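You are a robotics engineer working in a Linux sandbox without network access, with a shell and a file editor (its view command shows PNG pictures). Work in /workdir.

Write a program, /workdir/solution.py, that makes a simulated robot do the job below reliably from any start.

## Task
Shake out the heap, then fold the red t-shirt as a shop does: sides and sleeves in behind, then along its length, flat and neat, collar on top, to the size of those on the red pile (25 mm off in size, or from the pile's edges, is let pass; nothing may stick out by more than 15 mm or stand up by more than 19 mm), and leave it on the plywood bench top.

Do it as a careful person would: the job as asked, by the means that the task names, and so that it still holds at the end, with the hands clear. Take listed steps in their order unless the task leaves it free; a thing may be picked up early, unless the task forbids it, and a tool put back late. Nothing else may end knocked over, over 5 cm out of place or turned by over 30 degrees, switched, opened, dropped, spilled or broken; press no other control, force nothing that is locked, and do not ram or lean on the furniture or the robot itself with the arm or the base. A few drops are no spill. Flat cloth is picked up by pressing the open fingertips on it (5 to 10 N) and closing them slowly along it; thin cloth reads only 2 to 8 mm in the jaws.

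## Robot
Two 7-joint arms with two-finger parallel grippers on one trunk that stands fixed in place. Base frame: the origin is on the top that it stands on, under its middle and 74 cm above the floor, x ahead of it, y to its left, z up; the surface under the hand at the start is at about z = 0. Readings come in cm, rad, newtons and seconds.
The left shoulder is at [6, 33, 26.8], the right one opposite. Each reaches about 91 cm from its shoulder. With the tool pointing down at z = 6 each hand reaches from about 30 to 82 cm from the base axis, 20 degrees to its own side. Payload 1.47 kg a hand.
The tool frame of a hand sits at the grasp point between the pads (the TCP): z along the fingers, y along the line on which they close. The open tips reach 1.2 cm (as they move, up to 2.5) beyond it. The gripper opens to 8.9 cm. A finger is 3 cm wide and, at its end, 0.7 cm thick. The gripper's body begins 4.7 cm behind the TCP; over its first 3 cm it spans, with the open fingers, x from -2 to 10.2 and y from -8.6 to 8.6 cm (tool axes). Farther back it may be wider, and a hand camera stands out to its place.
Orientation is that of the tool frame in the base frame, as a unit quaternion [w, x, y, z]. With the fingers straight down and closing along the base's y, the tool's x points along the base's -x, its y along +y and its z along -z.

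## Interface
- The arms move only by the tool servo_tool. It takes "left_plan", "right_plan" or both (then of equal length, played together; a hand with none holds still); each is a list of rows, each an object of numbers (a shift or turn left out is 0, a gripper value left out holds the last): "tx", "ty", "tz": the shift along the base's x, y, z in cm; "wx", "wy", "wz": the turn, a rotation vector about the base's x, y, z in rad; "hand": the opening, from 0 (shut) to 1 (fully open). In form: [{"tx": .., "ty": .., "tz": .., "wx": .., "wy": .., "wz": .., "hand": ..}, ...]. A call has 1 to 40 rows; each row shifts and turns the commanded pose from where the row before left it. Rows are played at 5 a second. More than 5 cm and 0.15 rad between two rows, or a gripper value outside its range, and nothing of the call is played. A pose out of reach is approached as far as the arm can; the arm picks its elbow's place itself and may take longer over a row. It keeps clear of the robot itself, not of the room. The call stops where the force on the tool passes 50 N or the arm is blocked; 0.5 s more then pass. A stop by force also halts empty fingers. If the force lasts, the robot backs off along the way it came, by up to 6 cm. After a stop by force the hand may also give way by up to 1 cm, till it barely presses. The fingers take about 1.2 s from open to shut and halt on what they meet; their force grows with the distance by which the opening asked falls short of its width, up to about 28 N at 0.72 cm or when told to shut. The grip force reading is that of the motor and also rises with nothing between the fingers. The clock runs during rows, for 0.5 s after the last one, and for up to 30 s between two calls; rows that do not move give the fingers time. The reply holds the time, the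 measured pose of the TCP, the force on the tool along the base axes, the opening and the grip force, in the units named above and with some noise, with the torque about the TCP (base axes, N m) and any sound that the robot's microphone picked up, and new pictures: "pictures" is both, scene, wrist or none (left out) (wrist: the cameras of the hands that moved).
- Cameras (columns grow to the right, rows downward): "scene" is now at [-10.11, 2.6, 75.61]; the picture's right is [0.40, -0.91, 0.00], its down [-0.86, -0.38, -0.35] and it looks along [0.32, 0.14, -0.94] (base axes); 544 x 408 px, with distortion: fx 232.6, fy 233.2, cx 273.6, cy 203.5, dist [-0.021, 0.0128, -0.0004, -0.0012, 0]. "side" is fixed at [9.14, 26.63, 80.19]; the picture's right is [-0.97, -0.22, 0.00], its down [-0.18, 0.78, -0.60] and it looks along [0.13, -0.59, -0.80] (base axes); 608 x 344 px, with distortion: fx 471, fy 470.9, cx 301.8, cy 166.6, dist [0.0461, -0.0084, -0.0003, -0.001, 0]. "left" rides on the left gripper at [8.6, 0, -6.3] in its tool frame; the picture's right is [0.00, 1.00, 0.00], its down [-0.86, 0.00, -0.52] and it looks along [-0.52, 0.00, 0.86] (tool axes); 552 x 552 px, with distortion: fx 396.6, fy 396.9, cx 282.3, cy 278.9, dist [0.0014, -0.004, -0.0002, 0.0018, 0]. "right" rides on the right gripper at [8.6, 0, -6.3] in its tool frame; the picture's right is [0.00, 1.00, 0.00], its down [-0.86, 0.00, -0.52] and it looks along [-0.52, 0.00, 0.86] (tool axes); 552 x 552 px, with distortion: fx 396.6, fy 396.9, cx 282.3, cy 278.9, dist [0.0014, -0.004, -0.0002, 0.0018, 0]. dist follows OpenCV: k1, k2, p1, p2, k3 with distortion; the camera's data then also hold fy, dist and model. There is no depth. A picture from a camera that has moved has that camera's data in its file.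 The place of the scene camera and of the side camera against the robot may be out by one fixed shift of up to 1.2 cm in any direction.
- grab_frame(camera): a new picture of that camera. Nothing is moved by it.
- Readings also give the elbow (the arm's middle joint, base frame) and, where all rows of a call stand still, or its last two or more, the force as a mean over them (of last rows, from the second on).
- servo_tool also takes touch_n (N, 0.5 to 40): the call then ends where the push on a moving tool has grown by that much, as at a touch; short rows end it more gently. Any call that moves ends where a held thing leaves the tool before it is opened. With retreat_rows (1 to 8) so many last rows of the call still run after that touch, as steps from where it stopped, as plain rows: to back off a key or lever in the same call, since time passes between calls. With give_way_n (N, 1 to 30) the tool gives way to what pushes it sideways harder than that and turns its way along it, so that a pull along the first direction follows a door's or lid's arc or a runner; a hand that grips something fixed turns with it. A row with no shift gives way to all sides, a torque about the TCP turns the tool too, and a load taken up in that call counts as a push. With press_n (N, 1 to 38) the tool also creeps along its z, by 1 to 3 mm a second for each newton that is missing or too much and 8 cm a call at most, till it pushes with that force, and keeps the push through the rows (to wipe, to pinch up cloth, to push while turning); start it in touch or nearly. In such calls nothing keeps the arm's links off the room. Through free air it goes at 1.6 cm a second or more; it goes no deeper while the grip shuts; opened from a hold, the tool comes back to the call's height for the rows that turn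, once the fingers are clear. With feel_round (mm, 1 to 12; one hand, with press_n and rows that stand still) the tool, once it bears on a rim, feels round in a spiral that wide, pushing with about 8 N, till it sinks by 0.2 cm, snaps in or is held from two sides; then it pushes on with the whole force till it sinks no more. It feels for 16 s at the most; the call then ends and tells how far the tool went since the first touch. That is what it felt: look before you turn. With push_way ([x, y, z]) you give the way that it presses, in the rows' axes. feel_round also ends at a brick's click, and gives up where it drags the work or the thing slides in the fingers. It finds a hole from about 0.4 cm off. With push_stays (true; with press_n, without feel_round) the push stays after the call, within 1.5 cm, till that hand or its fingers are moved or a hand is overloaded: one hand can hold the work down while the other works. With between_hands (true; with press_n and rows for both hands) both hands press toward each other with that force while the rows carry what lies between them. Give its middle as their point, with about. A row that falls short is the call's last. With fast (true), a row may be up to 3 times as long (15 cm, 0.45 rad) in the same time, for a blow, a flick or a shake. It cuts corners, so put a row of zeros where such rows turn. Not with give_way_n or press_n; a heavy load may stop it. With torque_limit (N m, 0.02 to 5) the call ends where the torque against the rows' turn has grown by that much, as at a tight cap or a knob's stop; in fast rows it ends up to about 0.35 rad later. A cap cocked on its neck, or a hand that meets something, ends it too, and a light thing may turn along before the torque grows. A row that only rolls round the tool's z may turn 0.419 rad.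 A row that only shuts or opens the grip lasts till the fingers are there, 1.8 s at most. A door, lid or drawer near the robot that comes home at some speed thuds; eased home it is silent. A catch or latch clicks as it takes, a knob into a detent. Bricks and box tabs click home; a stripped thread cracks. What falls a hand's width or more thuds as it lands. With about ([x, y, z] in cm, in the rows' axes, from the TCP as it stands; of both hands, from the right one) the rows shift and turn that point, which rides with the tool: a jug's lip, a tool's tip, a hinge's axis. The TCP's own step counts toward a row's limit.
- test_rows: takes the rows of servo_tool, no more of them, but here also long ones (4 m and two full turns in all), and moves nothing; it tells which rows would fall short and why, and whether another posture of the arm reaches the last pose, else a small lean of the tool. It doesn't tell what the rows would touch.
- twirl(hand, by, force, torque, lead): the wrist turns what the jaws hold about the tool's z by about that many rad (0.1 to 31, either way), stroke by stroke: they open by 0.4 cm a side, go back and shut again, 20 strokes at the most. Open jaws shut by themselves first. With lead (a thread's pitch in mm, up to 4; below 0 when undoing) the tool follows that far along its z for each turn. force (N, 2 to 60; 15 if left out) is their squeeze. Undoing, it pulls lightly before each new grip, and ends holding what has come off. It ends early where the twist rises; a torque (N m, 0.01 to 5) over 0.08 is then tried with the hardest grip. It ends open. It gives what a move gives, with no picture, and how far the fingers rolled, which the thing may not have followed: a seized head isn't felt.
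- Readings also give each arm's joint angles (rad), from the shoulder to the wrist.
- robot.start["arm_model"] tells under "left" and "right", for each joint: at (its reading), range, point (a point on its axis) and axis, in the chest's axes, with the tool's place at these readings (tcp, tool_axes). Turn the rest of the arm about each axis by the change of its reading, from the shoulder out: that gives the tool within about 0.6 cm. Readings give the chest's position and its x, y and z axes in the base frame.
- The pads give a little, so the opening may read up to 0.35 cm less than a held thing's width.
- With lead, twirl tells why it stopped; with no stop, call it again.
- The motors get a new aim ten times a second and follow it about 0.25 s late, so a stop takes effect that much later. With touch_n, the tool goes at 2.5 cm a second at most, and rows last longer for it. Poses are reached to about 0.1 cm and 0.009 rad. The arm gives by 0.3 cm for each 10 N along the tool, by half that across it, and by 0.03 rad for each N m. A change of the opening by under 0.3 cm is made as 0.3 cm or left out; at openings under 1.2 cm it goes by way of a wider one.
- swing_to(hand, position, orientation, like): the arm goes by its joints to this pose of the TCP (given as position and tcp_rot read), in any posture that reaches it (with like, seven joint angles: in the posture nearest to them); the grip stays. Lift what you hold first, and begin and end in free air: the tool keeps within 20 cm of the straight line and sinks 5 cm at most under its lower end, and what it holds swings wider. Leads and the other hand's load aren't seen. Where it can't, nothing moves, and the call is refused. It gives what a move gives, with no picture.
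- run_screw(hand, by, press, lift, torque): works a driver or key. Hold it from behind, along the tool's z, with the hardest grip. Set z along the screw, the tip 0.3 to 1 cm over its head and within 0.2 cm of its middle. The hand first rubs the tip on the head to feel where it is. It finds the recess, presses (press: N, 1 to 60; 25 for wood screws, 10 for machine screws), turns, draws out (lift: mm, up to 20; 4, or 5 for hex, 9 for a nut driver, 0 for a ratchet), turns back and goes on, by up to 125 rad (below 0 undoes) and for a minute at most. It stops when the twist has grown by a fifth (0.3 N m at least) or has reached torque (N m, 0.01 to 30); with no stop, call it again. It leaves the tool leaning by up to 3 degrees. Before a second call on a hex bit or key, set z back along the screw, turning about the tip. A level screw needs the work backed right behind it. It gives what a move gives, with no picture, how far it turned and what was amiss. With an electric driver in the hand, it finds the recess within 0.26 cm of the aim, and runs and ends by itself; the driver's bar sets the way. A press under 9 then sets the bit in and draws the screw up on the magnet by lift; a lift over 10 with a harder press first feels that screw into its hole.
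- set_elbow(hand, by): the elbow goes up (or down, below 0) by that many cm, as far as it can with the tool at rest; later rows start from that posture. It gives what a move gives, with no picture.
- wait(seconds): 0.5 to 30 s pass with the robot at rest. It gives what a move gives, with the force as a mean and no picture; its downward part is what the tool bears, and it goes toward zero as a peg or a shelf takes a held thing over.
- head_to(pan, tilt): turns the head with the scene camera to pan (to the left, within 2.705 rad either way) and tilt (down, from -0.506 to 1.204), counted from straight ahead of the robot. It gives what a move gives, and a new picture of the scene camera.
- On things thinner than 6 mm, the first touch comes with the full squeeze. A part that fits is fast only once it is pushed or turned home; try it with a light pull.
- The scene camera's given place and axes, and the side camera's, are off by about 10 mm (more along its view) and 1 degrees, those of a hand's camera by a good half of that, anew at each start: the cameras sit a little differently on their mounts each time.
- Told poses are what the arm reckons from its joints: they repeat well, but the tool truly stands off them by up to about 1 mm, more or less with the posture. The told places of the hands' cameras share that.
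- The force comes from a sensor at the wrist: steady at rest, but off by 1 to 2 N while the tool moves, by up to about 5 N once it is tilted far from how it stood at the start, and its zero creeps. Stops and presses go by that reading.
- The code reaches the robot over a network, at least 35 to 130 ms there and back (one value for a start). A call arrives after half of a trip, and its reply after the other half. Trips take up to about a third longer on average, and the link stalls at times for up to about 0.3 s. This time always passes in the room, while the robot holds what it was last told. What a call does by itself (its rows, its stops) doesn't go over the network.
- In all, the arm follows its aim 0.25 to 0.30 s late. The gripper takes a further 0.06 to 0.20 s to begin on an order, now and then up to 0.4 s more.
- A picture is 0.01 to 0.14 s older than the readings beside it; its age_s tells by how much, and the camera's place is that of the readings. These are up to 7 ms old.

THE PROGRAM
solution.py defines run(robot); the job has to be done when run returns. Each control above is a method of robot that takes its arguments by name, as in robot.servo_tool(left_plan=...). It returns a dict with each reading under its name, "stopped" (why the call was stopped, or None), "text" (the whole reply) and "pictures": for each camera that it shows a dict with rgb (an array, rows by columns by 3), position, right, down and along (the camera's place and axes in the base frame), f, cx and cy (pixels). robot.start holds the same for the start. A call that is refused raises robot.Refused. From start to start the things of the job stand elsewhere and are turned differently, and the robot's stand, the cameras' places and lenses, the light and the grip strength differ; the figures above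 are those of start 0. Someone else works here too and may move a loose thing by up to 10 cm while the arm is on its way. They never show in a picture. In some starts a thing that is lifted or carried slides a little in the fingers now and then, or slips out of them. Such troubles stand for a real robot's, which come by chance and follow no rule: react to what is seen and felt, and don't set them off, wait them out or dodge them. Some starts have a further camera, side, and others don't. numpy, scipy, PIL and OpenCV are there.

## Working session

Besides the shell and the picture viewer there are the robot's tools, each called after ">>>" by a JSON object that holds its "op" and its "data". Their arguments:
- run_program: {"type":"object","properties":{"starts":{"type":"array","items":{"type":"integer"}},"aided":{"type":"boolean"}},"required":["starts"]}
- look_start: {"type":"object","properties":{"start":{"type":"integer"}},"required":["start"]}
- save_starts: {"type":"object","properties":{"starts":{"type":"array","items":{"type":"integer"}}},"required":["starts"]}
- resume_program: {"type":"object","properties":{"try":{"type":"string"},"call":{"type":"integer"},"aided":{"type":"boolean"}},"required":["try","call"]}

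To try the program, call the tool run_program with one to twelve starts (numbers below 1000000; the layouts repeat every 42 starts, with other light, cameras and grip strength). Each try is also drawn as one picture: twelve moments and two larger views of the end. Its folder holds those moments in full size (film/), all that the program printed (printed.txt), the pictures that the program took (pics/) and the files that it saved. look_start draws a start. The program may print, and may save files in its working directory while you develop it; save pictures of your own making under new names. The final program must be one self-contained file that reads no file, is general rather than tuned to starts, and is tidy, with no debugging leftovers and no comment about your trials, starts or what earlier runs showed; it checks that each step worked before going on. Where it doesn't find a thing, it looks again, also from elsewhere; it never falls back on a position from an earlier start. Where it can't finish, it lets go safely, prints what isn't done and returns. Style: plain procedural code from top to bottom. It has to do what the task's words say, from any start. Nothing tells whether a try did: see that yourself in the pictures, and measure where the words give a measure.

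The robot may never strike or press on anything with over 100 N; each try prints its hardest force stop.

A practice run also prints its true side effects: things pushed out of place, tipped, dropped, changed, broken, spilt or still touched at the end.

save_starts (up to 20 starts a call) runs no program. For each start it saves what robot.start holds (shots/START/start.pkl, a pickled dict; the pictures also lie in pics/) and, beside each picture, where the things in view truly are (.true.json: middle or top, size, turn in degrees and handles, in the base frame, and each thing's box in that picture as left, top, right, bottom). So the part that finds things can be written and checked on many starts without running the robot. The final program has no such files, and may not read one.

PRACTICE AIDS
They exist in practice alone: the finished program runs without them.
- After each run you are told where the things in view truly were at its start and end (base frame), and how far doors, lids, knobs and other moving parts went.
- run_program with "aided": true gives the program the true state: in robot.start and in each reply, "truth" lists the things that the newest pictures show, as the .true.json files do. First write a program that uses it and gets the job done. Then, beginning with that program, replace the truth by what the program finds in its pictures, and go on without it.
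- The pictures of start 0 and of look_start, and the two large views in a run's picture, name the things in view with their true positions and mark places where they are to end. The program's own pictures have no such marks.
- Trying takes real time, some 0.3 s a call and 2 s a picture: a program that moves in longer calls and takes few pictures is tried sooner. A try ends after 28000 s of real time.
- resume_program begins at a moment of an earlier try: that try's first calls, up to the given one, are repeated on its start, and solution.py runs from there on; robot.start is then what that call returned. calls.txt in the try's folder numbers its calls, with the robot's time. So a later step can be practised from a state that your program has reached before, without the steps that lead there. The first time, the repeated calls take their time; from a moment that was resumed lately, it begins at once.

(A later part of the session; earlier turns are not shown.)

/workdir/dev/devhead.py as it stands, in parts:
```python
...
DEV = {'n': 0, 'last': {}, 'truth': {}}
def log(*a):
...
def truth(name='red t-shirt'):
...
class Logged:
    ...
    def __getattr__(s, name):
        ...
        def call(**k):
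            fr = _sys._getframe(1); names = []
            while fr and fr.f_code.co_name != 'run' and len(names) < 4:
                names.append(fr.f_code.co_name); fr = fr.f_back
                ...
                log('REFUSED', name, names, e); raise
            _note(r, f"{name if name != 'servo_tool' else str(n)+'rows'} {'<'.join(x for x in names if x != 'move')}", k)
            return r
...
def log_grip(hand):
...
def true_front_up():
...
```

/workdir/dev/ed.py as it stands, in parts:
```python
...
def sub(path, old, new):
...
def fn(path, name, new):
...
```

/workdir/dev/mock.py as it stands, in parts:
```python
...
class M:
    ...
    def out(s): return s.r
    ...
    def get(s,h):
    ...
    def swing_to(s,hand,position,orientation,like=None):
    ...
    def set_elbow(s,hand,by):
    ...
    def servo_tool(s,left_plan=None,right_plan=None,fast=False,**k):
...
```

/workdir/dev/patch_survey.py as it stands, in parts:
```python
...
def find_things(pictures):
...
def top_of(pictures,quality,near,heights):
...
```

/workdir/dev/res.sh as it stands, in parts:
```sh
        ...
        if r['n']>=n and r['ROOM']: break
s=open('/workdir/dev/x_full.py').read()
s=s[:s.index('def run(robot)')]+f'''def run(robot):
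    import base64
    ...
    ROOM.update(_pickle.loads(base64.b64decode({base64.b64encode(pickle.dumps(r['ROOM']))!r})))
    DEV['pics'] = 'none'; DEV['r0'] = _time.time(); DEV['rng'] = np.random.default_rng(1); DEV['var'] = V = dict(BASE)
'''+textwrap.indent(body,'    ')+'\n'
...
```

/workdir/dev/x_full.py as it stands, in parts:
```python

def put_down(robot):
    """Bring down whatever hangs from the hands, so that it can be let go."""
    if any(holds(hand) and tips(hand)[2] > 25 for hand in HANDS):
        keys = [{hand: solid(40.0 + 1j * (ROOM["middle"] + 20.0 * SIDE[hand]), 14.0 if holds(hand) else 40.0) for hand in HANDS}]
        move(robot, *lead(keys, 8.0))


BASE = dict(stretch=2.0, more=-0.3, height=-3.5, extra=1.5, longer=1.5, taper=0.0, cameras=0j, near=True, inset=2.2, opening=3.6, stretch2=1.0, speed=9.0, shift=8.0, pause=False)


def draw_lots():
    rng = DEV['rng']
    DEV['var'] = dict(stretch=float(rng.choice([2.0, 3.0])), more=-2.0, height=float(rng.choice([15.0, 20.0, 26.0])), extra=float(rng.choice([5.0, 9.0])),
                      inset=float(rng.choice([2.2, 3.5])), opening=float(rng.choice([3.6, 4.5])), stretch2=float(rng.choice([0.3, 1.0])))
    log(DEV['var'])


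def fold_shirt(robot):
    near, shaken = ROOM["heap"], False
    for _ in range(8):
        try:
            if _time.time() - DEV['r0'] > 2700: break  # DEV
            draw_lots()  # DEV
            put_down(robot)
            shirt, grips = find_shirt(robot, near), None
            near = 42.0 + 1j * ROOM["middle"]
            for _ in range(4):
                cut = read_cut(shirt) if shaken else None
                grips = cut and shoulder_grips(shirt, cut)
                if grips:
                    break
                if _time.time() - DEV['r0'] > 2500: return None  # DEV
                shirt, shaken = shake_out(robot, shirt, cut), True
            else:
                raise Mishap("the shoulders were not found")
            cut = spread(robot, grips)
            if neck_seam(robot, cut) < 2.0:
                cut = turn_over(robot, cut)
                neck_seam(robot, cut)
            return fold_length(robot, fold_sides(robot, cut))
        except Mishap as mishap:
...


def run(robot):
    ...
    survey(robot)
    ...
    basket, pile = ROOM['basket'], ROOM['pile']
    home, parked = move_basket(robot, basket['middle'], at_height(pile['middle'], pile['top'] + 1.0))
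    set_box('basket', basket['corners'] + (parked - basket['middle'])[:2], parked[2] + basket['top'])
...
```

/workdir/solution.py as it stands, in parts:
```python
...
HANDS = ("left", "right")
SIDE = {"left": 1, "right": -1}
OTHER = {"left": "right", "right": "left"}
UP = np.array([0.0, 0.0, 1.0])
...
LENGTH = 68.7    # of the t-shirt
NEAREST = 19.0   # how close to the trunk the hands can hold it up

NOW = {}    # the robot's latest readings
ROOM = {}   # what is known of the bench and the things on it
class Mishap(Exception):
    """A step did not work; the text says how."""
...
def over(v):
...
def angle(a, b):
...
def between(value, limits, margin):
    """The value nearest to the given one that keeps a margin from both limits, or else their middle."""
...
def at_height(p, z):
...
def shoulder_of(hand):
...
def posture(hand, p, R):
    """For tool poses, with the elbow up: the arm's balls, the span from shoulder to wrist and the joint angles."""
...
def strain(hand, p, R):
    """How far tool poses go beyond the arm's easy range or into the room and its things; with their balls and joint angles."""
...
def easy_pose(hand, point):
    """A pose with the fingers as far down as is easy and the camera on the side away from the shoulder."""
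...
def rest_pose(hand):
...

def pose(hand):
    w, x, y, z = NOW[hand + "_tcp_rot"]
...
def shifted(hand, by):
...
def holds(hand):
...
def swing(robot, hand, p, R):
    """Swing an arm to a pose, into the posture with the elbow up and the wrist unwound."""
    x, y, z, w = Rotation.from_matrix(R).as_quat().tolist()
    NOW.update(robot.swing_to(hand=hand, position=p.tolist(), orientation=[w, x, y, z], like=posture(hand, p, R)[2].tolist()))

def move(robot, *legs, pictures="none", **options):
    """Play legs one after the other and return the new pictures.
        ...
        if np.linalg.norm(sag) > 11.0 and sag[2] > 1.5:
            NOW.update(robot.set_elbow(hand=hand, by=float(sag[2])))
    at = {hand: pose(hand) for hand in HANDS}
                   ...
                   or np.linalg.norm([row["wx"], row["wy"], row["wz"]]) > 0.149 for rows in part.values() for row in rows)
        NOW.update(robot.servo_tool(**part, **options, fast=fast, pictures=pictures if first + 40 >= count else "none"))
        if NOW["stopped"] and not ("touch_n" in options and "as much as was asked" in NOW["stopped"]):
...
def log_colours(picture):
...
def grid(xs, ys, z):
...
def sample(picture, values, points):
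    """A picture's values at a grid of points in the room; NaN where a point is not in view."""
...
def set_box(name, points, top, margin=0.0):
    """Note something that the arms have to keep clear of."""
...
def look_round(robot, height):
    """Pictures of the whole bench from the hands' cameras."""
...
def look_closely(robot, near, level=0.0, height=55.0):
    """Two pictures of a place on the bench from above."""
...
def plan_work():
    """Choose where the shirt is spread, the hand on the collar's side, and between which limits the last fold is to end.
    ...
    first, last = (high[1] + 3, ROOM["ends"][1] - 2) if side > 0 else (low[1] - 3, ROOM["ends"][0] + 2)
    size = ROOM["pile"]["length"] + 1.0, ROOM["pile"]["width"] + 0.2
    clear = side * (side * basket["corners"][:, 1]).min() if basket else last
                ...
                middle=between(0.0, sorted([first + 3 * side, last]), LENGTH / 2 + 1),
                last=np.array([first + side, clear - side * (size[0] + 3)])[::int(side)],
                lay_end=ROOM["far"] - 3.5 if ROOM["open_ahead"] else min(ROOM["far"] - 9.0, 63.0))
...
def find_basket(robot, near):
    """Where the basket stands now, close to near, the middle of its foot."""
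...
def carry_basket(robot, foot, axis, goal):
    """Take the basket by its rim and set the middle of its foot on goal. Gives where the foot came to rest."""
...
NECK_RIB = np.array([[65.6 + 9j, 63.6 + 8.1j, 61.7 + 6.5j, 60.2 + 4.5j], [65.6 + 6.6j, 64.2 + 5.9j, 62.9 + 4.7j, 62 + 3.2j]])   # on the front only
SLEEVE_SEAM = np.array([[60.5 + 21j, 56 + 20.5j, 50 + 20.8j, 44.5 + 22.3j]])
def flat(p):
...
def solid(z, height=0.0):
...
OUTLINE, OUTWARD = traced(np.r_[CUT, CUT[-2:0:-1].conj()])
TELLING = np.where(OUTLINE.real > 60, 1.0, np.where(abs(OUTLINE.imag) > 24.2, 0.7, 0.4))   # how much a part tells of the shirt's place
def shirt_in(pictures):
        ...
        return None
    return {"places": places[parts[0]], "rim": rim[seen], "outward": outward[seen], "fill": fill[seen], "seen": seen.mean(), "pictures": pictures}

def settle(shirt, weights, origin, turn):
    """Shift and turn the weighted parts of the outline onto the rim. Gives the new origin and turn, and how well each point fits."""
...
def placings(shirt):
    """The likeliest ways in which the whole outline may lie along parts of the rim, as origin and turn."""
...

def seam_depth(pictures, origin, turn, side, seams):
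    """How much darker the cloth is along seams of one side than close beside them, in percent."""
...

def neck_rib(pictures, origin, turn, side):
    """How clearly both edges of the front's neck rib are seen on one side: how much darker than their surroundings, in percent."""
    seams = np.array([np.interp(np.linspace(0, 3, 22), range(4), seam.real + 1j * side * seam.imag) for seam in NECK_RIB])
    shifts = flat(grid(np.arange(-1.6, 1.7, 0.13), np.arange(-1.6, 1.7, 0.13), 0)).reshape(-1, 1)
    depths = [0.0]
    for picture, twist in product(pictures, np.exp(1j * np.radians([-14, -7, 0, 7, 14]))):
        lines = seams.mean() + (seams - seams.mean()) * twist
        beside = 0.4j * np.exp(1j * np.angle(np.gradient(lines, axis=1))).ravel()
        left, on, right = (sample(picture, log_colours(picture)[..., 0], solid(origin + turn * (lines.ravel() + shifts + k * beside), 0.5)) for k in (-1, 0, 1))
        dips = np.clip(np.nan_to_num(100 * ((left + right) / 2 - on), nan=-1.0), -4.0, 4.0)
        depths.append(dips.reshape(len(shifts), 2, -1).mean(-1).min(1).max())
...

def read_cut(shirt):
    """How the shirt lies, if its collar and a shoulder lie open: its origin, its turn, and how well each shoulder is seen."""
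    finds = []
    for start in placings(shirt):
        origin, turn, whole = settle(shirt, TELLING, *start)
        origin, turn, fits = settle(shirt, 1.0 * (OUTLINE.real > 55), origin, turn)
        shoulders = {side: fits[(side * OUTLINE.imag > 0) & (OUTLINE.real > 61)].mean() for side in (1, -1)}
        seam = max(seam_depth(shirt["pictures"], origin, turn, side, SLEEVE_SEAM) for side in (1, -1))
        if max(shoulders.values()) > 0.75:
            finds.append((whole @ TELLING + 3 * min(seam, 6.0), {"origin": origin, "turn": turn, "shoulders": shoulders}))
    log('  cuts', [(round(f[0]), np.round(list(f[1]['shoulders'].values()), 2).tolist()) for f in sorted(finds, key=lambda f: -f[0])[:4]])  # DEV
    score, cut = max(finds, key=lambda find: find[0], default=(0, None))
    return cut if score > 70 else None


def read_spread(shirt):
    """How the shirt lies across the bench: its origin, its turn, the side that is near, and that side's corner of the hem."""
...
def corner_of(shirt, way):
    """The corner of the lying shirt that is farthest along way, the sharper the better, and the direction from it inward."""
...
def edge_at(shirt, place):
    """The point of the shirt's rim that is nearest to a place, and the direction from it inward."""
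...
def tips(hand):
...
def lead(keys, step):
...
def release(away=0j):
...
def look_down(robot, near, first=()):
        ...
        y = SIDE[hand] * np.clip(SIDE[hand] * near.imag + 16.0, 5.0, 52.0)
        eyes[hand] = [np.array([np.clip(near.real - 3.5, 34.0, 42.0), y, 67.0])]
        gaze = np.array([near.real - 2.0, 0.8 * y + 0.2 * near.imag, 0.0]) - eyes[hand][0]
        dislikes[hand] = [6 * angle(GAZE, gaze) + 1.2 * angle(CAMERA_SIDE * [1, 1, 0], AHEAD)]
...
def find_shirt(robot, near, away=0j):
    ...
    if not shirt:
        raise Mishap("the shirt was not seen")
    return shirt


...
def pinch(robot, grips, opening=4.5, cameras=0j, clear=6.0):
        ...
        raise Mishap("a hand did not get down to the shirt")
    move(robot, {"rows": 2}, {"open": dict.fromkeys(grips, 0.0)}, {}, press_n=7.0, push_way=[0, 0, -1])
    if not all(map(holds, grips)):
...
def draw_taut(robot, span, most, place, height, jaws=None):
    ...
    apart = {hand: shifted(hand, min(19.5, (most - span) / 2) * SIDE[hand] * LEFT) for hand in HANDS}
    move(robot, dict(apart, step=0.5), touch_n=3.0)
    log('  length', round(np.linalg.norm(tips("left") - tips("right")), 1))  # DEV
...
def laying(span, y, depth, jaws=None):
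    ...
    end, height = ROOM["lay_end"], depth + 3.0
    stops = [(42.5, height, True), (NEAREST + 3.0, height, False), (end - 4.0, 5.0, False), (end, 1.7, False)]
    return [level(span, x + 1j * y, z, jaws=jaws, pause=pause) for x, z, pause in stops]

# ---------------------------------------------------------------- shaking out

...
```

View /workdir/dev/t.png

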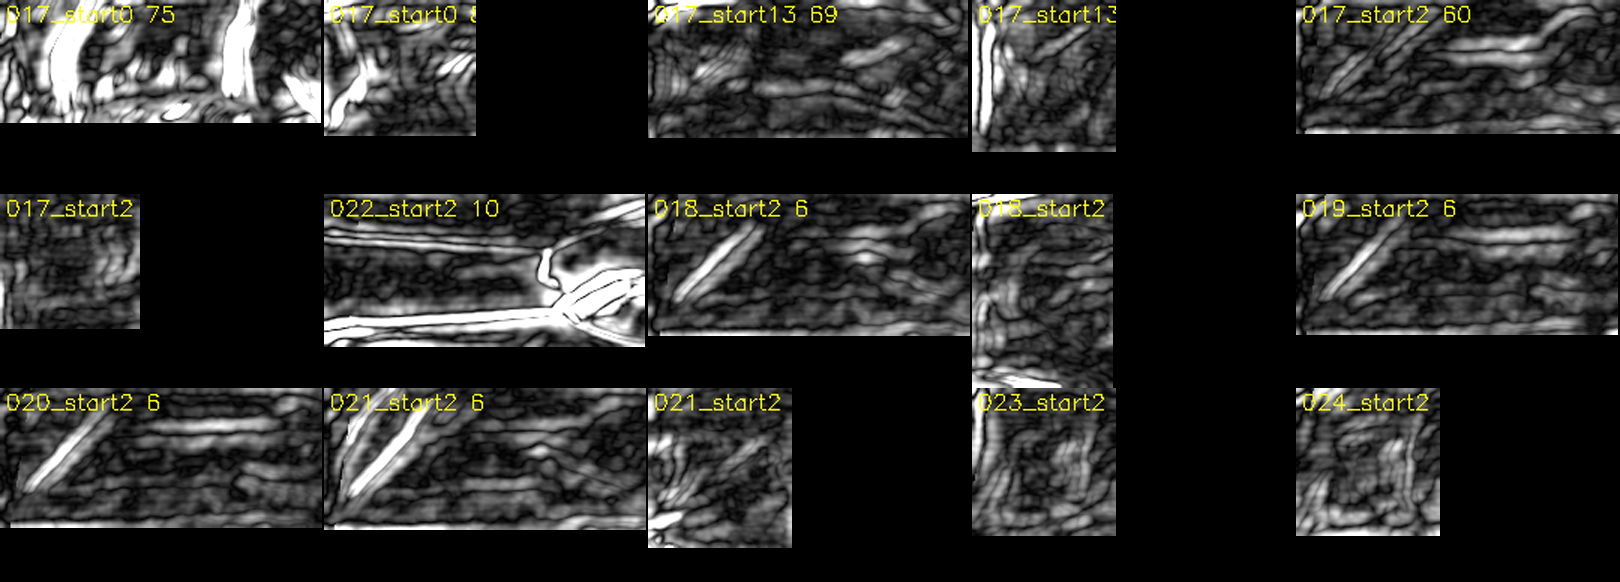

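```bash
cd /workdir; cp -r dev/p dev/p_024; export OPENBLAS_NUM_THREADS=1; python3 - <<'E'
exec(open('dev/ed.py').read())
# ---- head
sub(H,'''NEAREST = 19.0   # how close to the trunk the hands can hold it up
''','''NEAREST = 22.0   # how close to the trunk the hands can hold it up
TAPER = 2.0      # how much narrower the hem's half is folded, so that it stays hidden
PATIENCE = 900   # seconds after which the work is not begun anew
''')
# ---- arms
sub(A,'''def pose(hand):''','''def call(robot, control, **arguments):
    try:
        NOW.update(getattr(robot, control)(**arguments))
    except robot.Refused as refusal:
        raise Mishap(f"{control} was refused: {refusal}")


def pose(hand):''')
sub(A,'''NOW.update(robot.swing_to(hand=hand, position=p.tolist(), orientation=[w, x, y, z], like=posture(hand, p, R)[2].tolist()))''','''call(robot, "swing_to", hand=hand, position=p.tolist(), orientation=[w, x, y, z], like=posture(hand, p, R)[2].tolist())''')
sub(A,'''NOW.update(robot.set_elbow(hand=hand, by=float(sag[2])))''','''call(robot, "set_elbow", hand=hand, by=float(sag[2]))''')
sub(A,'''NOW.update(robot.servo_tool(**part, **options, fast=fast, pictures=pictures if first + 40 >= count else "none"))''','''call(robot, "servo_tool", **part, **options, fast=fast, pictures=pictures if first + 40 >= count else "none")''')
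sub('/workdir/dev/devhead.py',"if x != 'move')","if x not in ('move', 'call'))")
sub('/workdir/dev/devhead.py',"len(names) < 4","len(names) < 5")
# ---- survey
fn(S,'survey','''
def survey(robot, height):
    """Find the bench, the heap, the pile and the basket, and measure the last two."""
    heap, pile, basket = find_things(look_round(robot, height))
    log('  bench', ROOM['far'], ROOM['ends'], ROOM['open_ahead'], 'heap', heap.mean(0), len(heap), 'pile', pile.mean(0), len(pile), 'basket', None if basket is None else basket.mean(0))  # DEV
    pile_side = int(pile[:, 1].mean() > heap[:, 1].mean())
    beyond = ROOM["ends"][1 - pile_side] + np.array([4.0, 60.0]) * (1 - 2 * pile_side)
    set_box("beyond", np.c_[[-20.0, 90.0], beyond], 6.0)
    set_box("further", np.c_[[-20.0, 90.0], beyond + 10 * (1 - 2 * pile_side)], 45.0)
    ROOM["high" if pile_side == 0 else "low"][1] = beyond[1]
    set_box("shirt", heap, 15.0, 1.0)
    ROOM["shirt"] = flat(heap)
    ROOM["pile"] = top_of(look_closely(robot, pile.mean(0)), red, pile.mean(0), np.arange(1.0, 10.0, 0.4))
    set_box("pile", ROOM["pile"]["corners"], ROOM["pile"]["top"] + 3.0, 1.0)
    ROOM["basket"] = None if basket is None else top_of(look_closely(robot, basket.mean(0)), grey, basket.mean(0), np.arange(4.0, 14.0, 0.4))
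    log('  pile', {k: np.round(v, 1).tolist() for k, v in ROOM['pile'].items() if k != 'corners'}, '\\n  basket', {k: np.round(v, 2).tolist() for k, v in (ROOM['basket'] or {}).items() if k != 'corners'}, '\\n ', [(t['centre'], t['yaw']) for t in (truth('folded'), truth('washing')) if t])  # DEV
''')
sub(S,'''size = ROOM["pile"]["length"] + 1.0, ROOM["pile"]["width"] + 0.2''','''size = ROOM["pile"]["length"] + 1.8, ROOM["pile"]["width"] + 0.5''')
sub(S,'clear - side * (size[0] + 3)','clear - side * (size[0] + 2.5)')
fn(S,'move_basket','''
def move_basket(robot, goal):
    """Bring the basket to goal. Its home is where it was last found standing before it was carried off."""
    basket = ROOM["basket"]
    for _ in range(5):
        try:
            basket["foot"], axis = find_basket(robot, basket["foot"])
            if np.linalg.norm((basket["foot"] - goal)[:2]) < 3.0:
                return
            if goal is not basket["home"] and np.linalg.norm((basket["foot"] - basket["home"])[:2]) < 12.0:
                basket["home"] = basket["foot"]
            basket["foot"] = carry_basket(robot, basket["foot"], axis, goal)
        except Mishap as mishap:
            print("Trying again:", mishap)
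            log('MISHAP', mishap)  # DEV
            hand = min(HANDS, key=lambda hand: tips(hand)[2])
            if holds(hand):
                move(robot, {hand: shifted(hand, -12.0 * UP), "step": 0.5}, touch_n=7.0)
            if tips(hand)[2] < 25 and np.linalg.norm((tips(hand) - basket["foot"])[:2]) > 22:
                basket["foot"] = at_height(tips(hand), 0.0)
            move(robot, *release())
    raise Mishap("the basket could not be moved")
''')
# ---- shirt
fn(R,'read_cut','''
def read_cut(shirt):
    """How the shirt lies, if its collar and shoulders lie open: its origin, its turn, and how well each shoulder is seen."""
    finds = []
    for start in placings(shirt):
        origin, turn, whole = settle(shirt, TELLING, *start)
        origin, turn, fits = settle(shirt, 1.0 * (OUTLINE.real > 55), origin, turn)
        shoulders = {side: fits[(side * OUTLINE.imag > 0) & (OUTLINE.real > 61)].mean() for side in (1, -1)}
        seam = max(seam_depth(shirt["pictures"], origin, turn, side) for side in (1, -1))
        if max(shoulders.values()) > 0.75:
            finds.append((whole @ TELLING + 3 * min(seam, 6.0), {"origin": origin, "turn": turn, "shoulders": shoulders}))
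    log('  cuts', [(round(f[0]), np.round(list(f[1]['shoulders'].values()), 2).tolist()) for f in sorted(finds, key=lambda f: -f[0])[:4]])  # DEV
    score, cut = max(finds, key=lambda find: find[0], default=(0, None))
    return cut if score > 79 else None
''')
fn(R,'seam_depth','''
def beside_seams(picture, origin, turn, seams, reach, step, gap):
    """How light the cloth is left of seams, on them and right of them, for each shift of the seams up to reach."""
    lines = np.array([np.interp(np.linspace(0, 3, 24), range(4), seam) for seam in seams])
    aside = gap * 1j * np.exp(1j * np.angle(np.gradient(lines, axis=1))).ravel()
    shifts = flat(grid(*[np.arange(-reach, reach + 0.01, step)] * 2, 0)).reshape(-1, 1)
    return [100 * sample(picture, log_colours(picture)[..., 0], solid(origin + turn * (lines.ravel() + shifts + k * aside), 0.4)) for k in (-1, 0, 1)]


def seam_depth(pictures, origin, turn, side):
    """How much darker the cloth is along one sleeve's seam than close beside it, in percent."""
    depths = [0.0]
    for picture in pictures:
        left, on, right = beside_seams(picture, origin, turn, SLEEVE_SEAM.real + 1j * side * SLEEVE_SEAM.imag, 0.9, 0.15, 0.5)
        depths.append(np.median(np.nan_to_num(np.minimum(left, right) - on, nan=-1.0), axis=1).max())
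    return max(depths)
''')
fn(R,'neck_rib','''
def neck_rib(pictures, origin, turn, side):
    """How much darker the cloth is along both edges of the front's neck rib, on one side, than beside them, in percent."""
    seams, depths = NECK_RIB.real + 1j * side * NECK_RIB.imag, [0.0]
    for picture, twist in product(pictures, np.exp(1j * np.radians([-14, -7, 0, 7, 14]))):
        left, on, right = beside_seams(picture, origin, turn, seams.mean() + (seams - seams.mean()) * twist, 1.6, 0.13, 0.4)
        dips = np.clip(np.nan_to_num((left + right) / 2 - on, nan=-1.0), -4.0, 4.0)
        depths.append(dips.reshape(len(dips), 2, -1).mean(-1).min(1).max())
    return max(depths)
''')
fn(R,'read_spread','''
def read_spread(shirt, held):
    """Where the near side's fold begins and ends on the shirt that lies across the bench, and whether it lies ready, front up.

    held is where its far shoulder was let go.
    """
    side, line = SIDE[ROOM["collar"]], ROOM["size"][1] / 2 + 0.7
    top = (OUTLINE.real > 62.5) & (side * OUTLINE.imag > -9)
    weights = top + 0.15 * ((OUTLINE.real > 55) & (side * OUTLINE.imag > 19))
    highest, grip = shirt["rim"][(side * shirt["rim"].imag).argmax()], 63.0 - 14.0j * side
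    starts = [(highest + shift - turn * 67.5, turn)
              for turn in 1j * side * np.exp(1j * np.radians([-20, -10, 0, 10, 20])) for shift in np.arange(-12.0, 13.0, 4.0)]
    origin, turn, fits = max((settle(shirt, weights, *start) for start in starts),
                             key=lambda find: find[2] @ weights - 0.8 * min(over(abs(find[0] + find[1] * grip - held) - 4.0), 8.0))
    corner = corner_of(shirt, -0.8 - 1j * side)[0]
    ring = shirt["rim"][abs(abs(shirt["rim"] - corner) - (24.2 - line + TAPER / 2)) < 1.0]
    edge, inward = edge_at(shirt, max(ring, key=lambda place: place.real - side * place.imag, default=corner))
    shoulder, hem = origin + turn * (62.8 + 1j * side * line), edge + 2.0 * inward
    rib = neck_rib(shirt["pictures"], origin, turn, side)
    log('  spread', np.round(origin, 1), np.degrees(np.angle(turn)).round(1), 'fits', fits[top].mean().round(2), 'off', round(abs(origin + turn * grip - held), 1), 'area', round(shirt['area']), 'hem', np.round([corner, hem, (hem - origin) / turn], 1), 'length', round(abs(shoulder - hem), 1), 'rib', round(float(rib), 1), true_front_up())  # DEV
    if fits[top].mean() < 0.7 or shirt["area"] < 1950:
        raise Mishap("the shirt does not lie spread out")
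    return {"shoulder": shoulder, "hem": hem, "ready": rib > 1.8 and abs(shoulder - hem) > 57.5}
''')
sub(R,'''    return {"places": places[parts[0]], "rim": rim[seen], "outward": outward[seen], "fill": fill[seen], "seen": seen.mean(), "pictures": pictures}''',
'''    return {"places": places[parts[0]], "area": mask.sum() / 16, "rim": rim[seen], "outward": outward[seen], "fill": fill[seen],
            "seen": seen.mean(), "pictures": pictures}''')
fn(R,'measure','''
def creases(pictures, points):
    """How much the shading changes from place to place on a grid of points, in percent; the worst few are left out."""
    changes = []
    for picture in pictures:
        shade = 100 * sample(picture, log_colours(picture)[..., 0], points)
        seen = np.isfinite(shade)
        fine, broad = (cv2.GaussianBlur(np.nan_to_num(shade), (0, 0), blur) / (cv2.GaussianBlur(np.float32(seen), (0, 0), blur) + 1e-6) for blur in (1.5, 7))
        changes.append(seen * abs(fine - broad))
    return np.percentile(np.max(changes, axis=0), 98)


def measure(shirt):
    """The rectangle of the folded shirt: its middle, the direction of its collar and its size; and how neat it is."""
    along = 1j * SIDE[ROOM["collar"]]
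    for _ in range(2):
        rim, outward = shirt["rim"] / along, shirt["outward"] / along
        flanks = [rim[side * outward.imag > 0.9] for side in (1, -1)]
        if min(map(len, flanks)) < 15:
            raise Mishap("the shirt has no straight sides")
        slopes, offsets = np.transpose([np.polyfit(flank.real, flank.imag, 1) for flank in flanks])
        along *= np.exp(1j * slopes.mean())
    rim, outward = shirt["rim"] / along, shirt["outward"] / along
    reaches = [(rim / way).real[(outward / way).real > 0.7] for way in (1, -1, 1j, -1j)]
    if min(map(len, reaches)) < 10:
        raise Mishap("the shirt has no square ends")
    edges = top, bottom, left, right = [np.percentile(reach, share) for reach, share in zip(reaches, (90, 50, 50, 50))]
    beyond = max((rim / way).real.max() - edge for way, edge in zip((1, -1, 1j, -1j), edges))
    middle, collar = along * (top - bottom + 1j * (left - right)) / 2, 1.0 * (OUTLINE.real > 65.5)
    origin, turn, fits = settle(shirt, collar, middle + along * ((top + bottom) / 2 - 68.2), along)
    face = along * flat(grid(np.arange(2.0 - bottom, top - 12.0, 0.25), np.arange(2.0 - right, left - 2.0, 0.25), 0))
    found = {"middle": middle, "along": along, "length": top + bottom, "width": left + right, "beyond": beyond,
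             "collar": fits @ collar / collar.sum(), "rib": min(neck_rib(shirt["pictures"], origin, turn, side) for side in (1, -1)),
             "creases": creases(shirt["pictures"], solid(face, 1.0))}
    log('  measured', {k: np.round(v, 2 if k in ('collar', 'along') else 1).item() for k, v in found.items()}, 'taper', round(float(np.diff(slopes)[0] * -68), 1), 'neck', np.round((origin + turn * 66.4 - middle) / along, 1), 'spreads', [np.round(np.percentile(r, [0, 10, 90, 100]) - np.median(r), 1).tolist() for r in reaches])  # DEV
    return found


def faults(folded, length, width, loose):
    """What is amiss with the folded shirt. loose is what may be off in size, and stick out, in cm."""
    checks = {"its length is off": abs(folded["length"] - length) > loose[0],
              "its width is off": abs(folded["width"] - width) > loose[0],
              "something sticks out": folded["beyond"] > loose[1],
              "its collar does not lie flat on top": folded["collar"] < 0.8 or folded["rib"] < 1.5,
              "it is creased": folded["creases"] > 15.0}
    return ", ".join(fault for fault, found in checks.items() if found)
''')
sub(R,"slopes, offsets = np.transpose([np.polyfit(flank.real, flank.imag, 1) for flank in flanks])","slopes = np.array([np.polyfit(flank.real, flank.imag, 1)[0] for flank in flanks])")
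# ---- cloth
sub(C,'''np.clip(near.real - 3.5, 34.0, 42.0), y, 67.0])]
        gaze = np.array([near.real - 2.0, 0.8''','''np.clip(near.real - 1.5, 34.0, 42.0), y, 68.0])]
        gaze = np.array([near.real, 0.8''')
sub(C,'''        raise Mishap("the shirt was not seen")
    return shirt''','''        raise Mishap("the shirt was not seen")
    ROOM["shirt"] = shirt["places"]
    return shirt''')
sub(C,'''    move(robot, {"rows": 2}, {"open": dict.fromkeys(grips, 0.0)}, {}, press_n=7.0, push_way=[0, 0, -1])''',
'''    closing = [{"open": dict.fromkeys(grips, width)} for width in (0.0, 0.8, 0.0)]   # the second closing firms the grip
    move(robot, {"rows": 2}, *closing, {}, press_n=7.0, push_way=[0, 0, -1])''')
sub(C,'touch_n=3.0','touch_n=2.5')
sub(C,'(NEAREST + 3.0, height, False)','(NEAREST, height, False)')
s=open(C).read()
s=s[:s.index('# ---------------------------------------------------------------- shaking out')]
s+='''def put_down(robot):
    """Bring down whatever hangs from the hands, so that it can be let go."""
    if any(holds(hand) and tips(hand)[2] > 25 for hand in HANDS):
        place = {hand: 40.0 + 1j * (ROOM["middle"] + 20.0 * SIDE[hand]) for hand in HANDS}
        move(robot, *lead([{hand: solid(place[hand], 14.0 if holds(hand) else 40.0) for hand in HANDS}], 8.0))


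# ---------------------------------------------------------------- shaking out

def pick_up(robot, shirt, headings):
    """Take a part of the shirt that sticks out far toward one of the headings and that a hand gets at easily. Gives that hand."""
    choices = []
    for heading in np.radians(headings):
        tip, inward = corner_of(shirt, np.exp(1j * heading))
        bulk = (abs(shirt["places"] - tip) < 7.0).sum() / 16 + sum(over(40 - 6 * abs(tip - missed)) for missed in ROOM["missed"])
        for hand in HANDS:
            point = solid(tip + 3.0 * inward, 3.0)
            cost = strain(hand, *easy_pose(hand, point))[0] + 0.2 * over(25 - point[0])
            choices.append((bulk + 10 * cost + 0.2 * np.linalg.norm(point - shoulder_of(hand)), hand, tip, inward))
    _, hand, tip, inward = min(choices, key=lambda choice: choice[0])
    ROOM["missed"].append(tip)
    pinch(robot, {hand: across_corner(tip, inward)}, 6.0, clear=10.0)
    ROOM["missed"].clear()
    log_grip(hand)  # DEV
    return hand


def take_lowest(robot, holder):
    """Let the shirt hang from one hand, trail its lowest end onto the bench and take that with the other hand.

    Gives about how much cloth there is between the hands.
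    """
    hand, side = OTHER[holder], SIDE[holder]
    start = (25.0 if ROOM["open_ahead"] else 27.0) + 1j * between(-17.0 * side, ROOM["free"], 16.0)
    end = min(56.0, ROOM["lay_end"] - 1.5) + 1j * between(start.imag + 42.0 * side, ROOM["free"], 6.0)
    travel = end - start
    way = [solid(0.5 * (flat(tips(holder)) + start), max(45.0, tips(holder)[2]))] + [solid(start, z) for z in (88.0, 81.0, 86.0, 82.0)]
    way += [solid(start + 0.7 * travel, 82.0 - 0.62 * abs(travel)), solid(end, 81.0 - abs(travel))]
    aside = solid(45.0 + 1j * (start.imag - 34.0 * side), 40.0)
    first = [{"open": {hand: 3.5}, "rows": 3 if holds(hand) else 1}] + lead([{holder: point, hand: aside} for point in way], 8.0)
    near = start + 10 * travel / abs(travel)
    take_trailing(robot, hand, solid(near + 8.0 - 9j * side, 54.0), near + 4.0, first, lambda shirt: across_corner(*corner_of(shirt, -travel)))
    return abs(end - flat(tips(hand))) + tips(holder)[2]


def shake(robot, holder):
    """Get the hanging shirt into the hands by two ends that are far apart, shake it and lay it down. Gives how it lies then."""
    y = between(0.0, ROOM["free"], 38.0)
    span = draw_taut(robot, np.clip(take_lowest(robot, holder) - 16.0, 43.0, 60.0), 80.0, 42.5 + 1j * y, 58.0)
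    carry(robot, jerks(span, 42.5 + 1j * y, 58.0) + laying(span - 1.5, y, 46.0), 7.0)
    return find_shirt(robot, ROOM["lay_end"] - 24.0 + 1j * y)


def shoulder_grips(shirt, cut):
    """Grips on both shoulders, or None if the hands cannot get at them."""
    holder, choices = ROOM["collar"], []
    for side, mark in product((1, -1), (65.4 - 14.2j, 62.3 - 20.5j)):
        marks = {holder: 65.4 + 14.2j * side, OTHER[holder]: mark.real + 1j * side * mark.imag}
        grips = {}
        for hand in HANDS:
            tip, inward = edge_at(shirt, cut["origin"] + cut["turn"] * marks[hand])
            grips[hand] = tip + 2.2 * inward, 1j * inward
        cost = pinch_poses(grips)[1] + 0.2 * over(2.0 - (grips["left"][0] - grips["right"][0]).imag)
        choices.append((cost + 0.15 * (abs(mark.imag) - 14.2) * np.sign(0.85 - cut["shoulders"][-side]), grips))
    log('  shoulders', [round(float(c[0]), 1) for c in choices])  # DEV
    cost, grips = min(choices, key=lambda choice: choice[0])
    return grips if cost < 9.0 else None


def shake_out(robot):
    """Shake the shirt out until it lies with its shoulders open and within reach. Gives the grips on them."""
    shirt, cut = find_shirt(robot, ROOM["shirt"].mean()), None
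    for attempt in range(3):
        if cut:   # out of reach: it is turned round by the corner of its hem
            holder = HANDS[int(cut["turn"].imag < 0)]
            pinch(robot, {holder: across_corner(*corner_of(shirt, 1.0 - 2j * SIDE[holder]))})
        elif attempt:
            holder = pick_up(robot, shirt, range(140, 221, 20))
        else:
            holder = OTHER[pick_up(robot, shirt, range(0, 360, 20))]
            take_lowest(robot, OTHER[holder])
        shirt = shake(robot, holder)
        cut = read_cut(shirt)
        grips = cut and shoulder_grips(shirt, cut)
        if grips:
            return grips
        if NOW['clock'] > DEV.get('cap', 9999): break  # DEV
    raise Mishap("the shoulders were not found")


# ---------------------------------------------------------------- spreading

def hem_grip(shirt, side):
    """A grip on the trailing hem, a little way in from its corner on one side."""
    corner = corner_of(shirt, -1.0 + 0.8j * side)[0]
    ring = shirt["rim"][abs(abs(shirt["rim"] - corner) - 7.5) < 1.0]
    tip, inward = edge_at(shirt, min(ring, key=lambda place: side * place.imag, default=corner))
    log('  hem', np.round([corner, tip, inward], 1))  # DEV
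    return tip + 2.1 * inward, 1j * inward


def look_at_spread(robot):
    held = flat(tips(ROOM["collar"]))
    return read_spread(find_shirt(robot, ROOM["lay_end"] - 24.0 + 1j * ROOM["middle"]), held)


def spread(robot, grips):
    """Shake the shirt by its shoulders, change one hand to the hem, and lay the shirt across the bench."""
    holder = ROOM["collar"]
    hand, side = OTHER[holder], SIDE[holder]
    y = between(-12.0 * side, ROOM["free"], 27.0) + 12.0 * side   # where the holder's side of the shirt hangs
    pinch(robot, grips)
    span = np.linalg.norm(tips("left") - tips("right")) + 1.0
    middle = 1j * (y - 0.5 * side * span)
    keys = [level(span - 3.0, 41.0 + middle, 74.0, jaws=ALONG)] + jerks(span + 2.0, 41.0 + middle, 74.0, ALONG)
    keys += [level(span, x + middle, z, jaws=ALONG, pause=x == 41) for x, z in ((41, 74), (NEAREST, 74), (min(57.0, ROOM["lay_end"]), 38))]
    carry(robot, keys, 7.5)
    first = [{"open": {hand: 3.5}, "rows": 3}]
    take_trailing(robot, hand, solid(28.0 + 1j * (y - 12.0 * side), 42.0), 30.0 + 1j * (y + 3.0 * side), first, lambda shirt: hem_grip(shirt, side))
    place = 40.0 + 1j * ROOM["middle"]
    span = draw_taut(robot, 52.0, 64.5, place, 62.0, SQUARE)
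    carry(robot, jerks(span, place, 62.0, SQUARE) + laying(span - 1.0, ROOM["middle"] - 1.5 * side, 50.0, SQUARE), 7.0)
    return look_at_spread(robot)


def lift_by_fold(robot, fold):
    """Pinch both ends of the near side's fold. Gives the span to keep, where across the bench, and keys that lift the shirt and shake it."""
    collar = ROOM["collar"]
    across = 1j * np.exp(1j * np.angle(fold["shoulder"] - fold["hem"]))
    pinch(robot, {collar: (fold["shoulder"], across), OTHER[collar]: (fold["hem"], across)})
    span, y = abs(flat(tips("left") - tips("right"))) + 2.0, ROOM["middle"] - 1.5 * SIDE[collar]
    rising = [level(span - 1.5, 33.0 + 1j * y, 25.0, jaws=KEPT), level(span, 36.0 + 1j * y, 63.0, jaws=KEPT)]
    return span, y, rising + jerks(span + 2.0, 36.0 + 1j * y, 63.0, KEPT)


def turn_over(robot, fold):
    """Shake the spread shirt and lay it on its other face."""
    span, y, keys = lift_by_fold(robot, fold)
    carry(robot, keys + laying(span, y, 51.0, KEPT), 7.0)
    return look_at_spread(robot)


# ---------------------------------------------------------------- folding

def lay_strip(robot, fold):
    """Lift the shirt, front up, by its near fold, and lay it forth and back, so that both sides and sleeves go beneath."""
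    span, y, keys = lift_by_fold(robot, fold)
    far = min(ROOM["lay_end"] - 1.0, 57.0) + 1j * y
    widths = {hand: ROOM["size"][1] + 0.8 - TAPER * (hand != ROOM["collar"]) for hand in HANDS}
    keys += [level(span, far - 22.0, 60.0, jaws=KEPT, pause=True), level(span, far - 22.0, 52.0, jaws=KEPT)]
    for back, up in ((0.0, 1.0), (0.35, 0.75), (0.65, 0.47), (0.93, 0.12), (1.0, 0.0)):
        points = {hand: solid(far + 0.5j * SIDE[hand] * span - back * (width + 0.3), 1.7 + up * (width - 1.7)) for hand, width in widths.items()}
        keys.append(dict(points, jaws=KEPT, lean=0.6 * back, step=4.0) if back else dict(points, jaws=KEPT, step=5.0, pause=True))
    carry(robot, keys, 7.0)
    return measure(find_shirt(robot, far - 14.0, -1.0))


def fold_sides(robot, fold):
    """Turn the spread shirt until it lies ready, and fold it into a neat strip. Gives that strip."""
    for _ in range(6):
        if fold["ready"]:
            strip = lay_strip(robot, fold)
            amiss = faults(strip, LENGTH - 1.0, ROOM["size"][1] - TAPER / 2, (2.0, 2.4))
            if not amiss:
                return strip
            print("Folding the sides again:", amiss)
            log('MISHAP', amiss)  # DEV
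            near = strip["middle"] + 1j * SIDE[ROOM["collar"]] * strip["along"] * (strip["width"] / 2 - 2.5)
            fold = {"shoulder": near + strip["along"] * (strip["length"] / 2 - 6.0), "hem": near - strip["along"] * (strip["length"] / 2 - 2.5)}
        if NOW['clock'] > DEV.get('cap', 9999) + 40: break  # DEV
        fold = turn_over(robot, fold)
    raise Mishap("the sides did not fold in neatly")


def edge_grips(folded, place, near):
    """Grips on both long edges of the folded shirt, level with place; near is the hand on the robot's side."""
    outward = -1j * SIDE[ROOM["collar"]] * folded["along"] * (folded["width"] / 2 - 2.2)
    return {near: (place - outward, folded["along"]), OTHER[near]: (place + outward, folded["along"])}


def fold_length(robot, strip):
    """Lift the strip a little where it is to fold, and draw that fold on over the hem, so that the hem's half rolls in beneath."""
    along, side, length = strip["along"], SIDE[ROOM["collar"]], ROOM["size"][0]
    fold = strip["middle"] + along * (strip["length"] / 2 - length)
    travel = side * (fold.imag - between(fold.imag - 33.0 * side, ROOM["last"], 0.0))
    back, near = max(5.0, 40.0 - travel), HANDS[int(fold.imag - side * travel / 2 > 0)]
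    log('  length fold', near, np.round(fold, 1), round(travel, 1), round(back, 1))  # DEV
    pinch(robot, edge_grips(strip, fold, near), 3.6, cameras=1.0)
    line, fold = flat(tips("left") - tips("right")), flat(tips("left") + tips("right")) / 2
    stops = [(-0.65 * back, 12.0), (-back, 13.0), (travel - 13.0, 12.5), (travel - 4.0, 4.5), (travel, 2.4)]
    carry(robot, [level(abs(line) + 1.0, fold - by * along, z, line / abs(line), jaws=KEPT, lean=0.6 * along * (z < 5)) for by, z in stops], 9.0)
    return measure(find_shirt(robot, fold - (travel - length / 2) * along, -0.6 * along))


def pat_flat(robot, folded):
    """Pat the folded shirt down along both edges, and measure it from straight above."""
    hand = HANDS[int(folded["middle"].imag < 0)]
    legs = []
    for by in np.linspace(2.5, folded["length"] - 9.0, 6):
        poses = pinch_poses(edge_grips(folded, folded["middle"] + folded["along"] * (by - folded["length"] / 2), OTHER[hand]), 1.0)[0]
        above = {hand: (p + 5.5 * UP, R) for hand, (p, R) in poses.items()}
        legs += [dict(above, open=dict.fromkeys(HANDS, 2.0)), dict(poses, step=3.0), {}, dict(above, step=6.0)]
    move(robot, *legs)
    return measure(find_shirt(robot, folded["middle"]))
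'''
open(C,'w').write(s)
open('/workdir/dev/p/6_main.py','w').write('''

# ---------------------------------------------------------------- the job

def prepare(robot):
    """Look round, and make room for the shirt: the basket waits on the pile."""
    ROOM.update(arms=robot.start["arm_model"], missed=[], basket=None, low=np.array([-20.0, -60.0, -0.5]), high=np.array([66.0, 51.0, 200.0]),
                boxes={"pole": (np.array([-12.0, -4.0, 0.0]), np.array([6.0, 4.0, 80.0]))})
    for hand in sorted(HANDS, key=lambda hand: SIDE[hand] * pose(hand)[0][1]):
        swing(robot, hand, *rest_pose(hand))
    for height in (56.0, 62.0, 50.0):
        try:
            survey(robot, height)
            break
        except Mishap as mishap:
            print("Looking again:", mishap)
            log('MISHAP', mishap)  # DEV
    else:
        raise Mishap("the things on the bench were not found")
    plan_work()
    basket, pile = ROOM["basket"], ROOM["pile"]
    if basket:
        basket["home"] = basket["foot"] = basket["middle"]
        move_basket(robot, at_height(pile["middle"], pile["top"] + 1.0))
        set_box("basket", basket["corners"] + (basket["foot"] - basket["middle"])[:2], basket["foot"][2] + basket["top"])
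    del ROOM["boxes"]["shirt"]


def fold_shirt(robot):
    """Shake the shirt out and fold it, anew if need be."""
    call(robot, 'head_to', pan=np.radians(0.4 * ROOM['middle']), tilt=0.8); DEV['pics'] = 'both'  # DEV
    while True:
        try:
            put_down(robot)
            strip = fold_sides(robot, spread(robot, shake_out(robot)))
            amiss = faults(pat_flat(robot, fold_length(robot, strip)), *ROOM["size"], (2.2, 1.6))
            if amiss and DEV.get('cap'): log('MISHAP', amiss); return  # DEV
            if not amiss:
                return
            raise Mishap(amiss)
        except Mishap as mishap:
            log('MISHAP', mishap)  # DEV
            if NOW['clock'] > DEV.get('cap', 9999): raise  # DEV
            if NOW["clock"] > PATIENCE:
                raise
            print("Starting again:", mishap)


def tidy_up(robot):
    """Let go of everything, put the basket back and take the hands away."""
    put_down(robot)
    move(robot, *release(), {hand: rest_pose(hand) for hand in HANDS})
    if ROOM["basket"]:
        ROOM["boxes"].pop("basket", None)
        set_box("shirt", solid(ROOM["shirt"]), 8.0, 1.0)
        move_basket(robot, ROOM["basket"]["home"])
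        move(robot, {hand: rest_pose(hand) for hand in HANDS})


def run(robot):
    robot = Logged(robot)  # DEV
    NOW.update(robot.start)
    try:
        prepare(robot)
        fold_shirt(robot)
        print("The t-shirt is folded.")
    except Mishap as mishap:
        print("Not done: the t-shirt is not folded as asked;", mishap)
    try:
        tidy_up(robot)
    except Mishap as mishap:
        print("Not done: the bench is not left as it was;", mishap)
''')
open('/workdir/dev/x_full.py','w').write("DEV['cap'] = 330\n")
s=open('/workdir/dev/res.sh').read()
s=s.replace("s=s[:s.index('def run(robot)')]+f'''def run","s=s+f'''def run").replace("; DEV['r0'] = _time.time(); DEV['rng'] = np.random.default_rng(1); DEV['var'] = V = dict(BASE)","")
open('/workdir/dev/res.sh','w').write(s)
E
dev/mk.sh dev/x_full.py; python3 -m py_compile solution.py; cat dev/patch_survey.py; sed -n 1,200p dev/mock.py | head -120
```

```text
def _rect(t,top):
    c=np.array(t['centre'][:2]); a=np.radians(t['yaw']); u=np.array([np.cos(a),np.sin(a)]); v=np.array([-u[1],u[0]])
    P=np.array([c+i*t['size'][0]/2*u+j*t['size'][1]/2*v for i in(-1,1) for j in(-1,1)])
    return dict(rectangle(P),top=top)
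_b=_rect(truth_of:=next(t for k,t in ROBOT.th.items() if k.startswith('washing')),8.5) if any(k.startswith('washing') for k in ROBOT.th) else _rect({'centre':[40,22,0],'yaw':5,'size':[30,23]},8.5)
_p=_rect(next(t for k,t in ROBOT.th.items() if k.startswith('folded')),4.7)
def find_things(pictures):
    b=ROBOT.bench; ROOM.update(far=b[0]+39,ends=np.array([b[1]-69,b[1]+69]),open_ahead=ROBOT.B)
    ROOM["low"][1], ROOM["high"][1] = ROOM['ends']; ROOM["high"][0] = ROOM['far'] + (40 if ROBOT.B else -0.5)
    c=np.array(ROBOT.th['red t-shirt']['centre'])
    return np.array([c+[-12,-12,0],c+[12,12,0]]),np.c_[_p['corners'],[0]*4],np.c_[_b['corners'],[0]*4]
def top_of(pictures,quality,near,heights):
    if quality is red: return _p
    if len(heights)>1: return _b
    d=_p['middle']-_b['middle']; return dict(_b,middle=_p['middle'],corners=_b['corners']+d[:2],top=13.2)
"""joint-level mock: python3 dev/mock.py START [patch.py]  (catches exceptions, reports near hits)"""
import pickle, os, copy, sys, json, glob
src=open(os.environ.get('SOL','/workdir/solution.py')).read(); os.makedirs('/tmp/mock',exist_ok=True); os.chdir('/tmp/mock')
if os.path.exists('log.txt'): os.remove('log.txt')
exec(src)
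PULL=float(os.environ.get('PULL',0.0))
def _rodr(axis, a):
    x, y, z = axis
    K = np.array([[0, -z, y], [z, 0, -x], [-y, x, 0]])
    return np.eye(3) + np.sin(a) * K + (1 - np.cos(a)) * K @ K
def _fk(m, q):
    R, t = np.eye(3), np.array([0, 0, 26.8]); pts, axes = [], []
    for k in range(7):
        p, a = np.array(m['point'][k]), np.array(m['axis'][k]); a = a / np.linalg.norm(a)
        pts.append(R @ p + t); axes.append(R @ a)
        Q = _rodr(a, q[k] - m['at'][k]); t = t + R @ (p - Q @ p); R = R @ Q
    return R @ np.array(m['tcp']) + t, R @ np.array(m['tool_axes']).T, np.array(pts), np.array(axes)
def _ik(m,q,p,R,n=4,pull=0):
    lim=np.array(m['range'])
    for it in range(n):
        pp,RR,pts,axes=_fk(m,q)
        e=np.r_[p-pp,30*Rotation.from_matrix(R@RR.T).as_rotvec()]
        J=np.r_[np.cross(axes,pp-pts).T,30*axes.T]
        dq=J.T@np.linalg.solve(J@J.T+1*np.eye(6),e)
        if pull and it==0:
            nv=np.linalg.svd(J)[2][-1]; dq=dq-pull*nv*(nv@((q-lim.mean(1))/(lim[:,1]-lim[:,0])**2*37))
        q=np.clip(q+dq*min(1,0.3/(np.abs(dq).max()+1e-9)),lim[:,0]+.02,lim[:,1]-.02)
    pp,RR,pts,axes=_fk(m,q)
    return q,np.linalg.norm(np.r_[p-pp,30*Rotation.from_matrix(R@RR.T).as_rotvec()]),pts
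class M:
    class Refused(Exception): pass
    def __init__(s,i):
        s.start=pickle.load(open(f'/workdir/shots/{i}/start.pkl','rb'))
        th={}
        for f in glob.glob(f'/workdir/shots/{i}/pics/*.true.json'):
            for t in json.load(open(f))['things']: th[t['name']]=t
        b=th['plywood bench top']['top']; s.bench=b
        if not any(k.startswith('folded') for k in th):
            th['folded']={'name':'folded','centre':[20,b[1]-40,3.7] if b[0]>25 else [36,b[1]+34,3.7],'yaw':90,'size':[28.6,37.2,2]}
        s.start['truth']=list(th.values()); s.th=th
        s.r=copy.deepcopy(s.start); s.m=s.start['arm_model']; s.B=b[0]<25
    def out(s): return s.r
    def put(s,h,p,R,q=None):
        x,y,z,w=Rotation.from_matrix(R).as_quat()
        s.r[h+'_position']=np.round(p,2).tolist(); s.r[h+'_tcp_rot']=[w,x,y,z]
        q,e,pts=_ik(s.m[h],np.array(s.r[h+'_joint angles'] if q is None else q),np.array(p),R,4,PULL)
        s.r[h+'_joint angles']=q.tolist(); s.r[h+'_elbow']=pts[3].tolist()
        return e,pts
    def get(s,h):
        w,x,y,z=s.r[h+'_tcp_rot']; return np.array(s.r[h+'_position']),Rotation.from_quat([x,y,z,w]).as_matrix()
    def swing_to(s,hand,position,orientation,like=None):
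        w,x,y,z=orientation; s.put(hand,position,Rotation.from_quat([x,y,z,w]).as_matrix(),like); s.r['clock']+=3.5; return s.out()
    def set_elbow(s,hand,by):
        p,R=s.get(hand); m=s.m[hand]; q=np.array(s.r[hand+'_joint angles']); z0=_fk(m,q)[2][3][2]
        for it in range(100):
            pp,RR,pts,axes=_fk(m,q); nv=np.linalg.svd(np.r_[np.cross(axes,pp-pts).T,30*axes.T])[2][-1]
            c=[_ik(m,q+d*nv,p,R) for d in (-.05,.05)]; b=max(c,key=lambda c:c[2][3][2])
            if b[2][3][2]<pts[3][2]+0.02 or pts[3][2]>z0+by: break
            q=b[0]
        s.put(hand,p,R,q); s.r['clock']+=1.5; return s.out()
    def head_to(s,**k): s.r['clock']+=1.3; return s.out()
    def wait(s,**k): return s.out()
    def grab_frame(s,camera): return s.out()
    def servo_tool(s,left_plan=None,right_plan=None,fast=False,**k):
        plans={h:pl for h,pl in (('left',left_plan),('right',right_plan)) if pl}
        n=len(left_plan or right_plan); assert 1<=n<=40
        assert not (fast and 'press_n' in k)
        bad={}
        def warn(key,v,i):
            if v>0 and v>bad.get(key,(0,0))[0]: bad[key]=(round(float(v),1),i)
        for i in range(n):
            balls={}
            for h in HANDS:
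                p,R=s.get(h)
                if h in plans:
                    row=plans[h][i]
                    d=np.array([row.get(a,0) for a in('tx','ty','tz')]);w=np.array([row.get(a,0) for a in('wx','wy','wz')])
                    assert np.linalg.norm(d)<=(15 if fast else 5) and np.linalg.norm(w)<=(.45 if fast else .15),(d,w)
                    s.put(h,p+d/2,Rotation.from_rotvec(w/2).as_matrix()@R)
                    p,R=p+d,Rotation.from_rotvec(w).as_matrix()@R
                    e,pts=s.put(h,p,R); warn(h+' short',e-1,i)
                    if 'hand' in row:
                        assert 0<=row['hand']<=1
                        s.r[h+'_grip_width']=max(row['hand']*8.88,0.4); s.r[h+'_grasp_force']=25 if row['hand']<0.04 else 0
                else: pts=_fk(s.m[h],np.array(s.r[h+'_joint angles']))[2]
                sh,el,wr=np.array([6,33*SIDE[h],26.8]),pts[3],pts[5]
                B=np.r_[[sh+t*(el-sh) for t in (.3,.65,1)],[el+t*(wr-el) for t in (.35,.7,1)],p+HAND_BALLS@R.T]
                balls[h]=B; rad=BALL_RADII[-len(B):]
                if s.B: warn(h+' backwall',-10.5-el[0],i); warn(h+' sidewall',(B[:,1]+rad+1).max()-(s.bench[1]+69),i)
                else: warn(h+' farwall',(B[:,0]+rad).max()-(s.bench[0]+39),i); warn(h+' sidewall',(s.bench[1]-69)-(B[:,1]-rad-1).min(),i)
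                warn(h+' table',(rad-B[:,2]).max(),i); warn(h+' j7',abs(s.r[h+'_joint angles'][6])-2.9,i)
            warn('arms',-(np.linalg.norm(balls['left'][:,None]-balls['right'],axis=-1)-rad[:,None]-rad).min(),i)
        s.r['clock']=round(s.r['clock']+0.2*n+0.6,1)
        if bad: log('  !!',bad,'of',n)
        return s.out()
if __name__=='__main__':
    ROBOT=M(int(sys.argv[1]))
    if len(sys.argv)>2: exec(open(sys.argv[2]).read())
    run(ROBOT)
```

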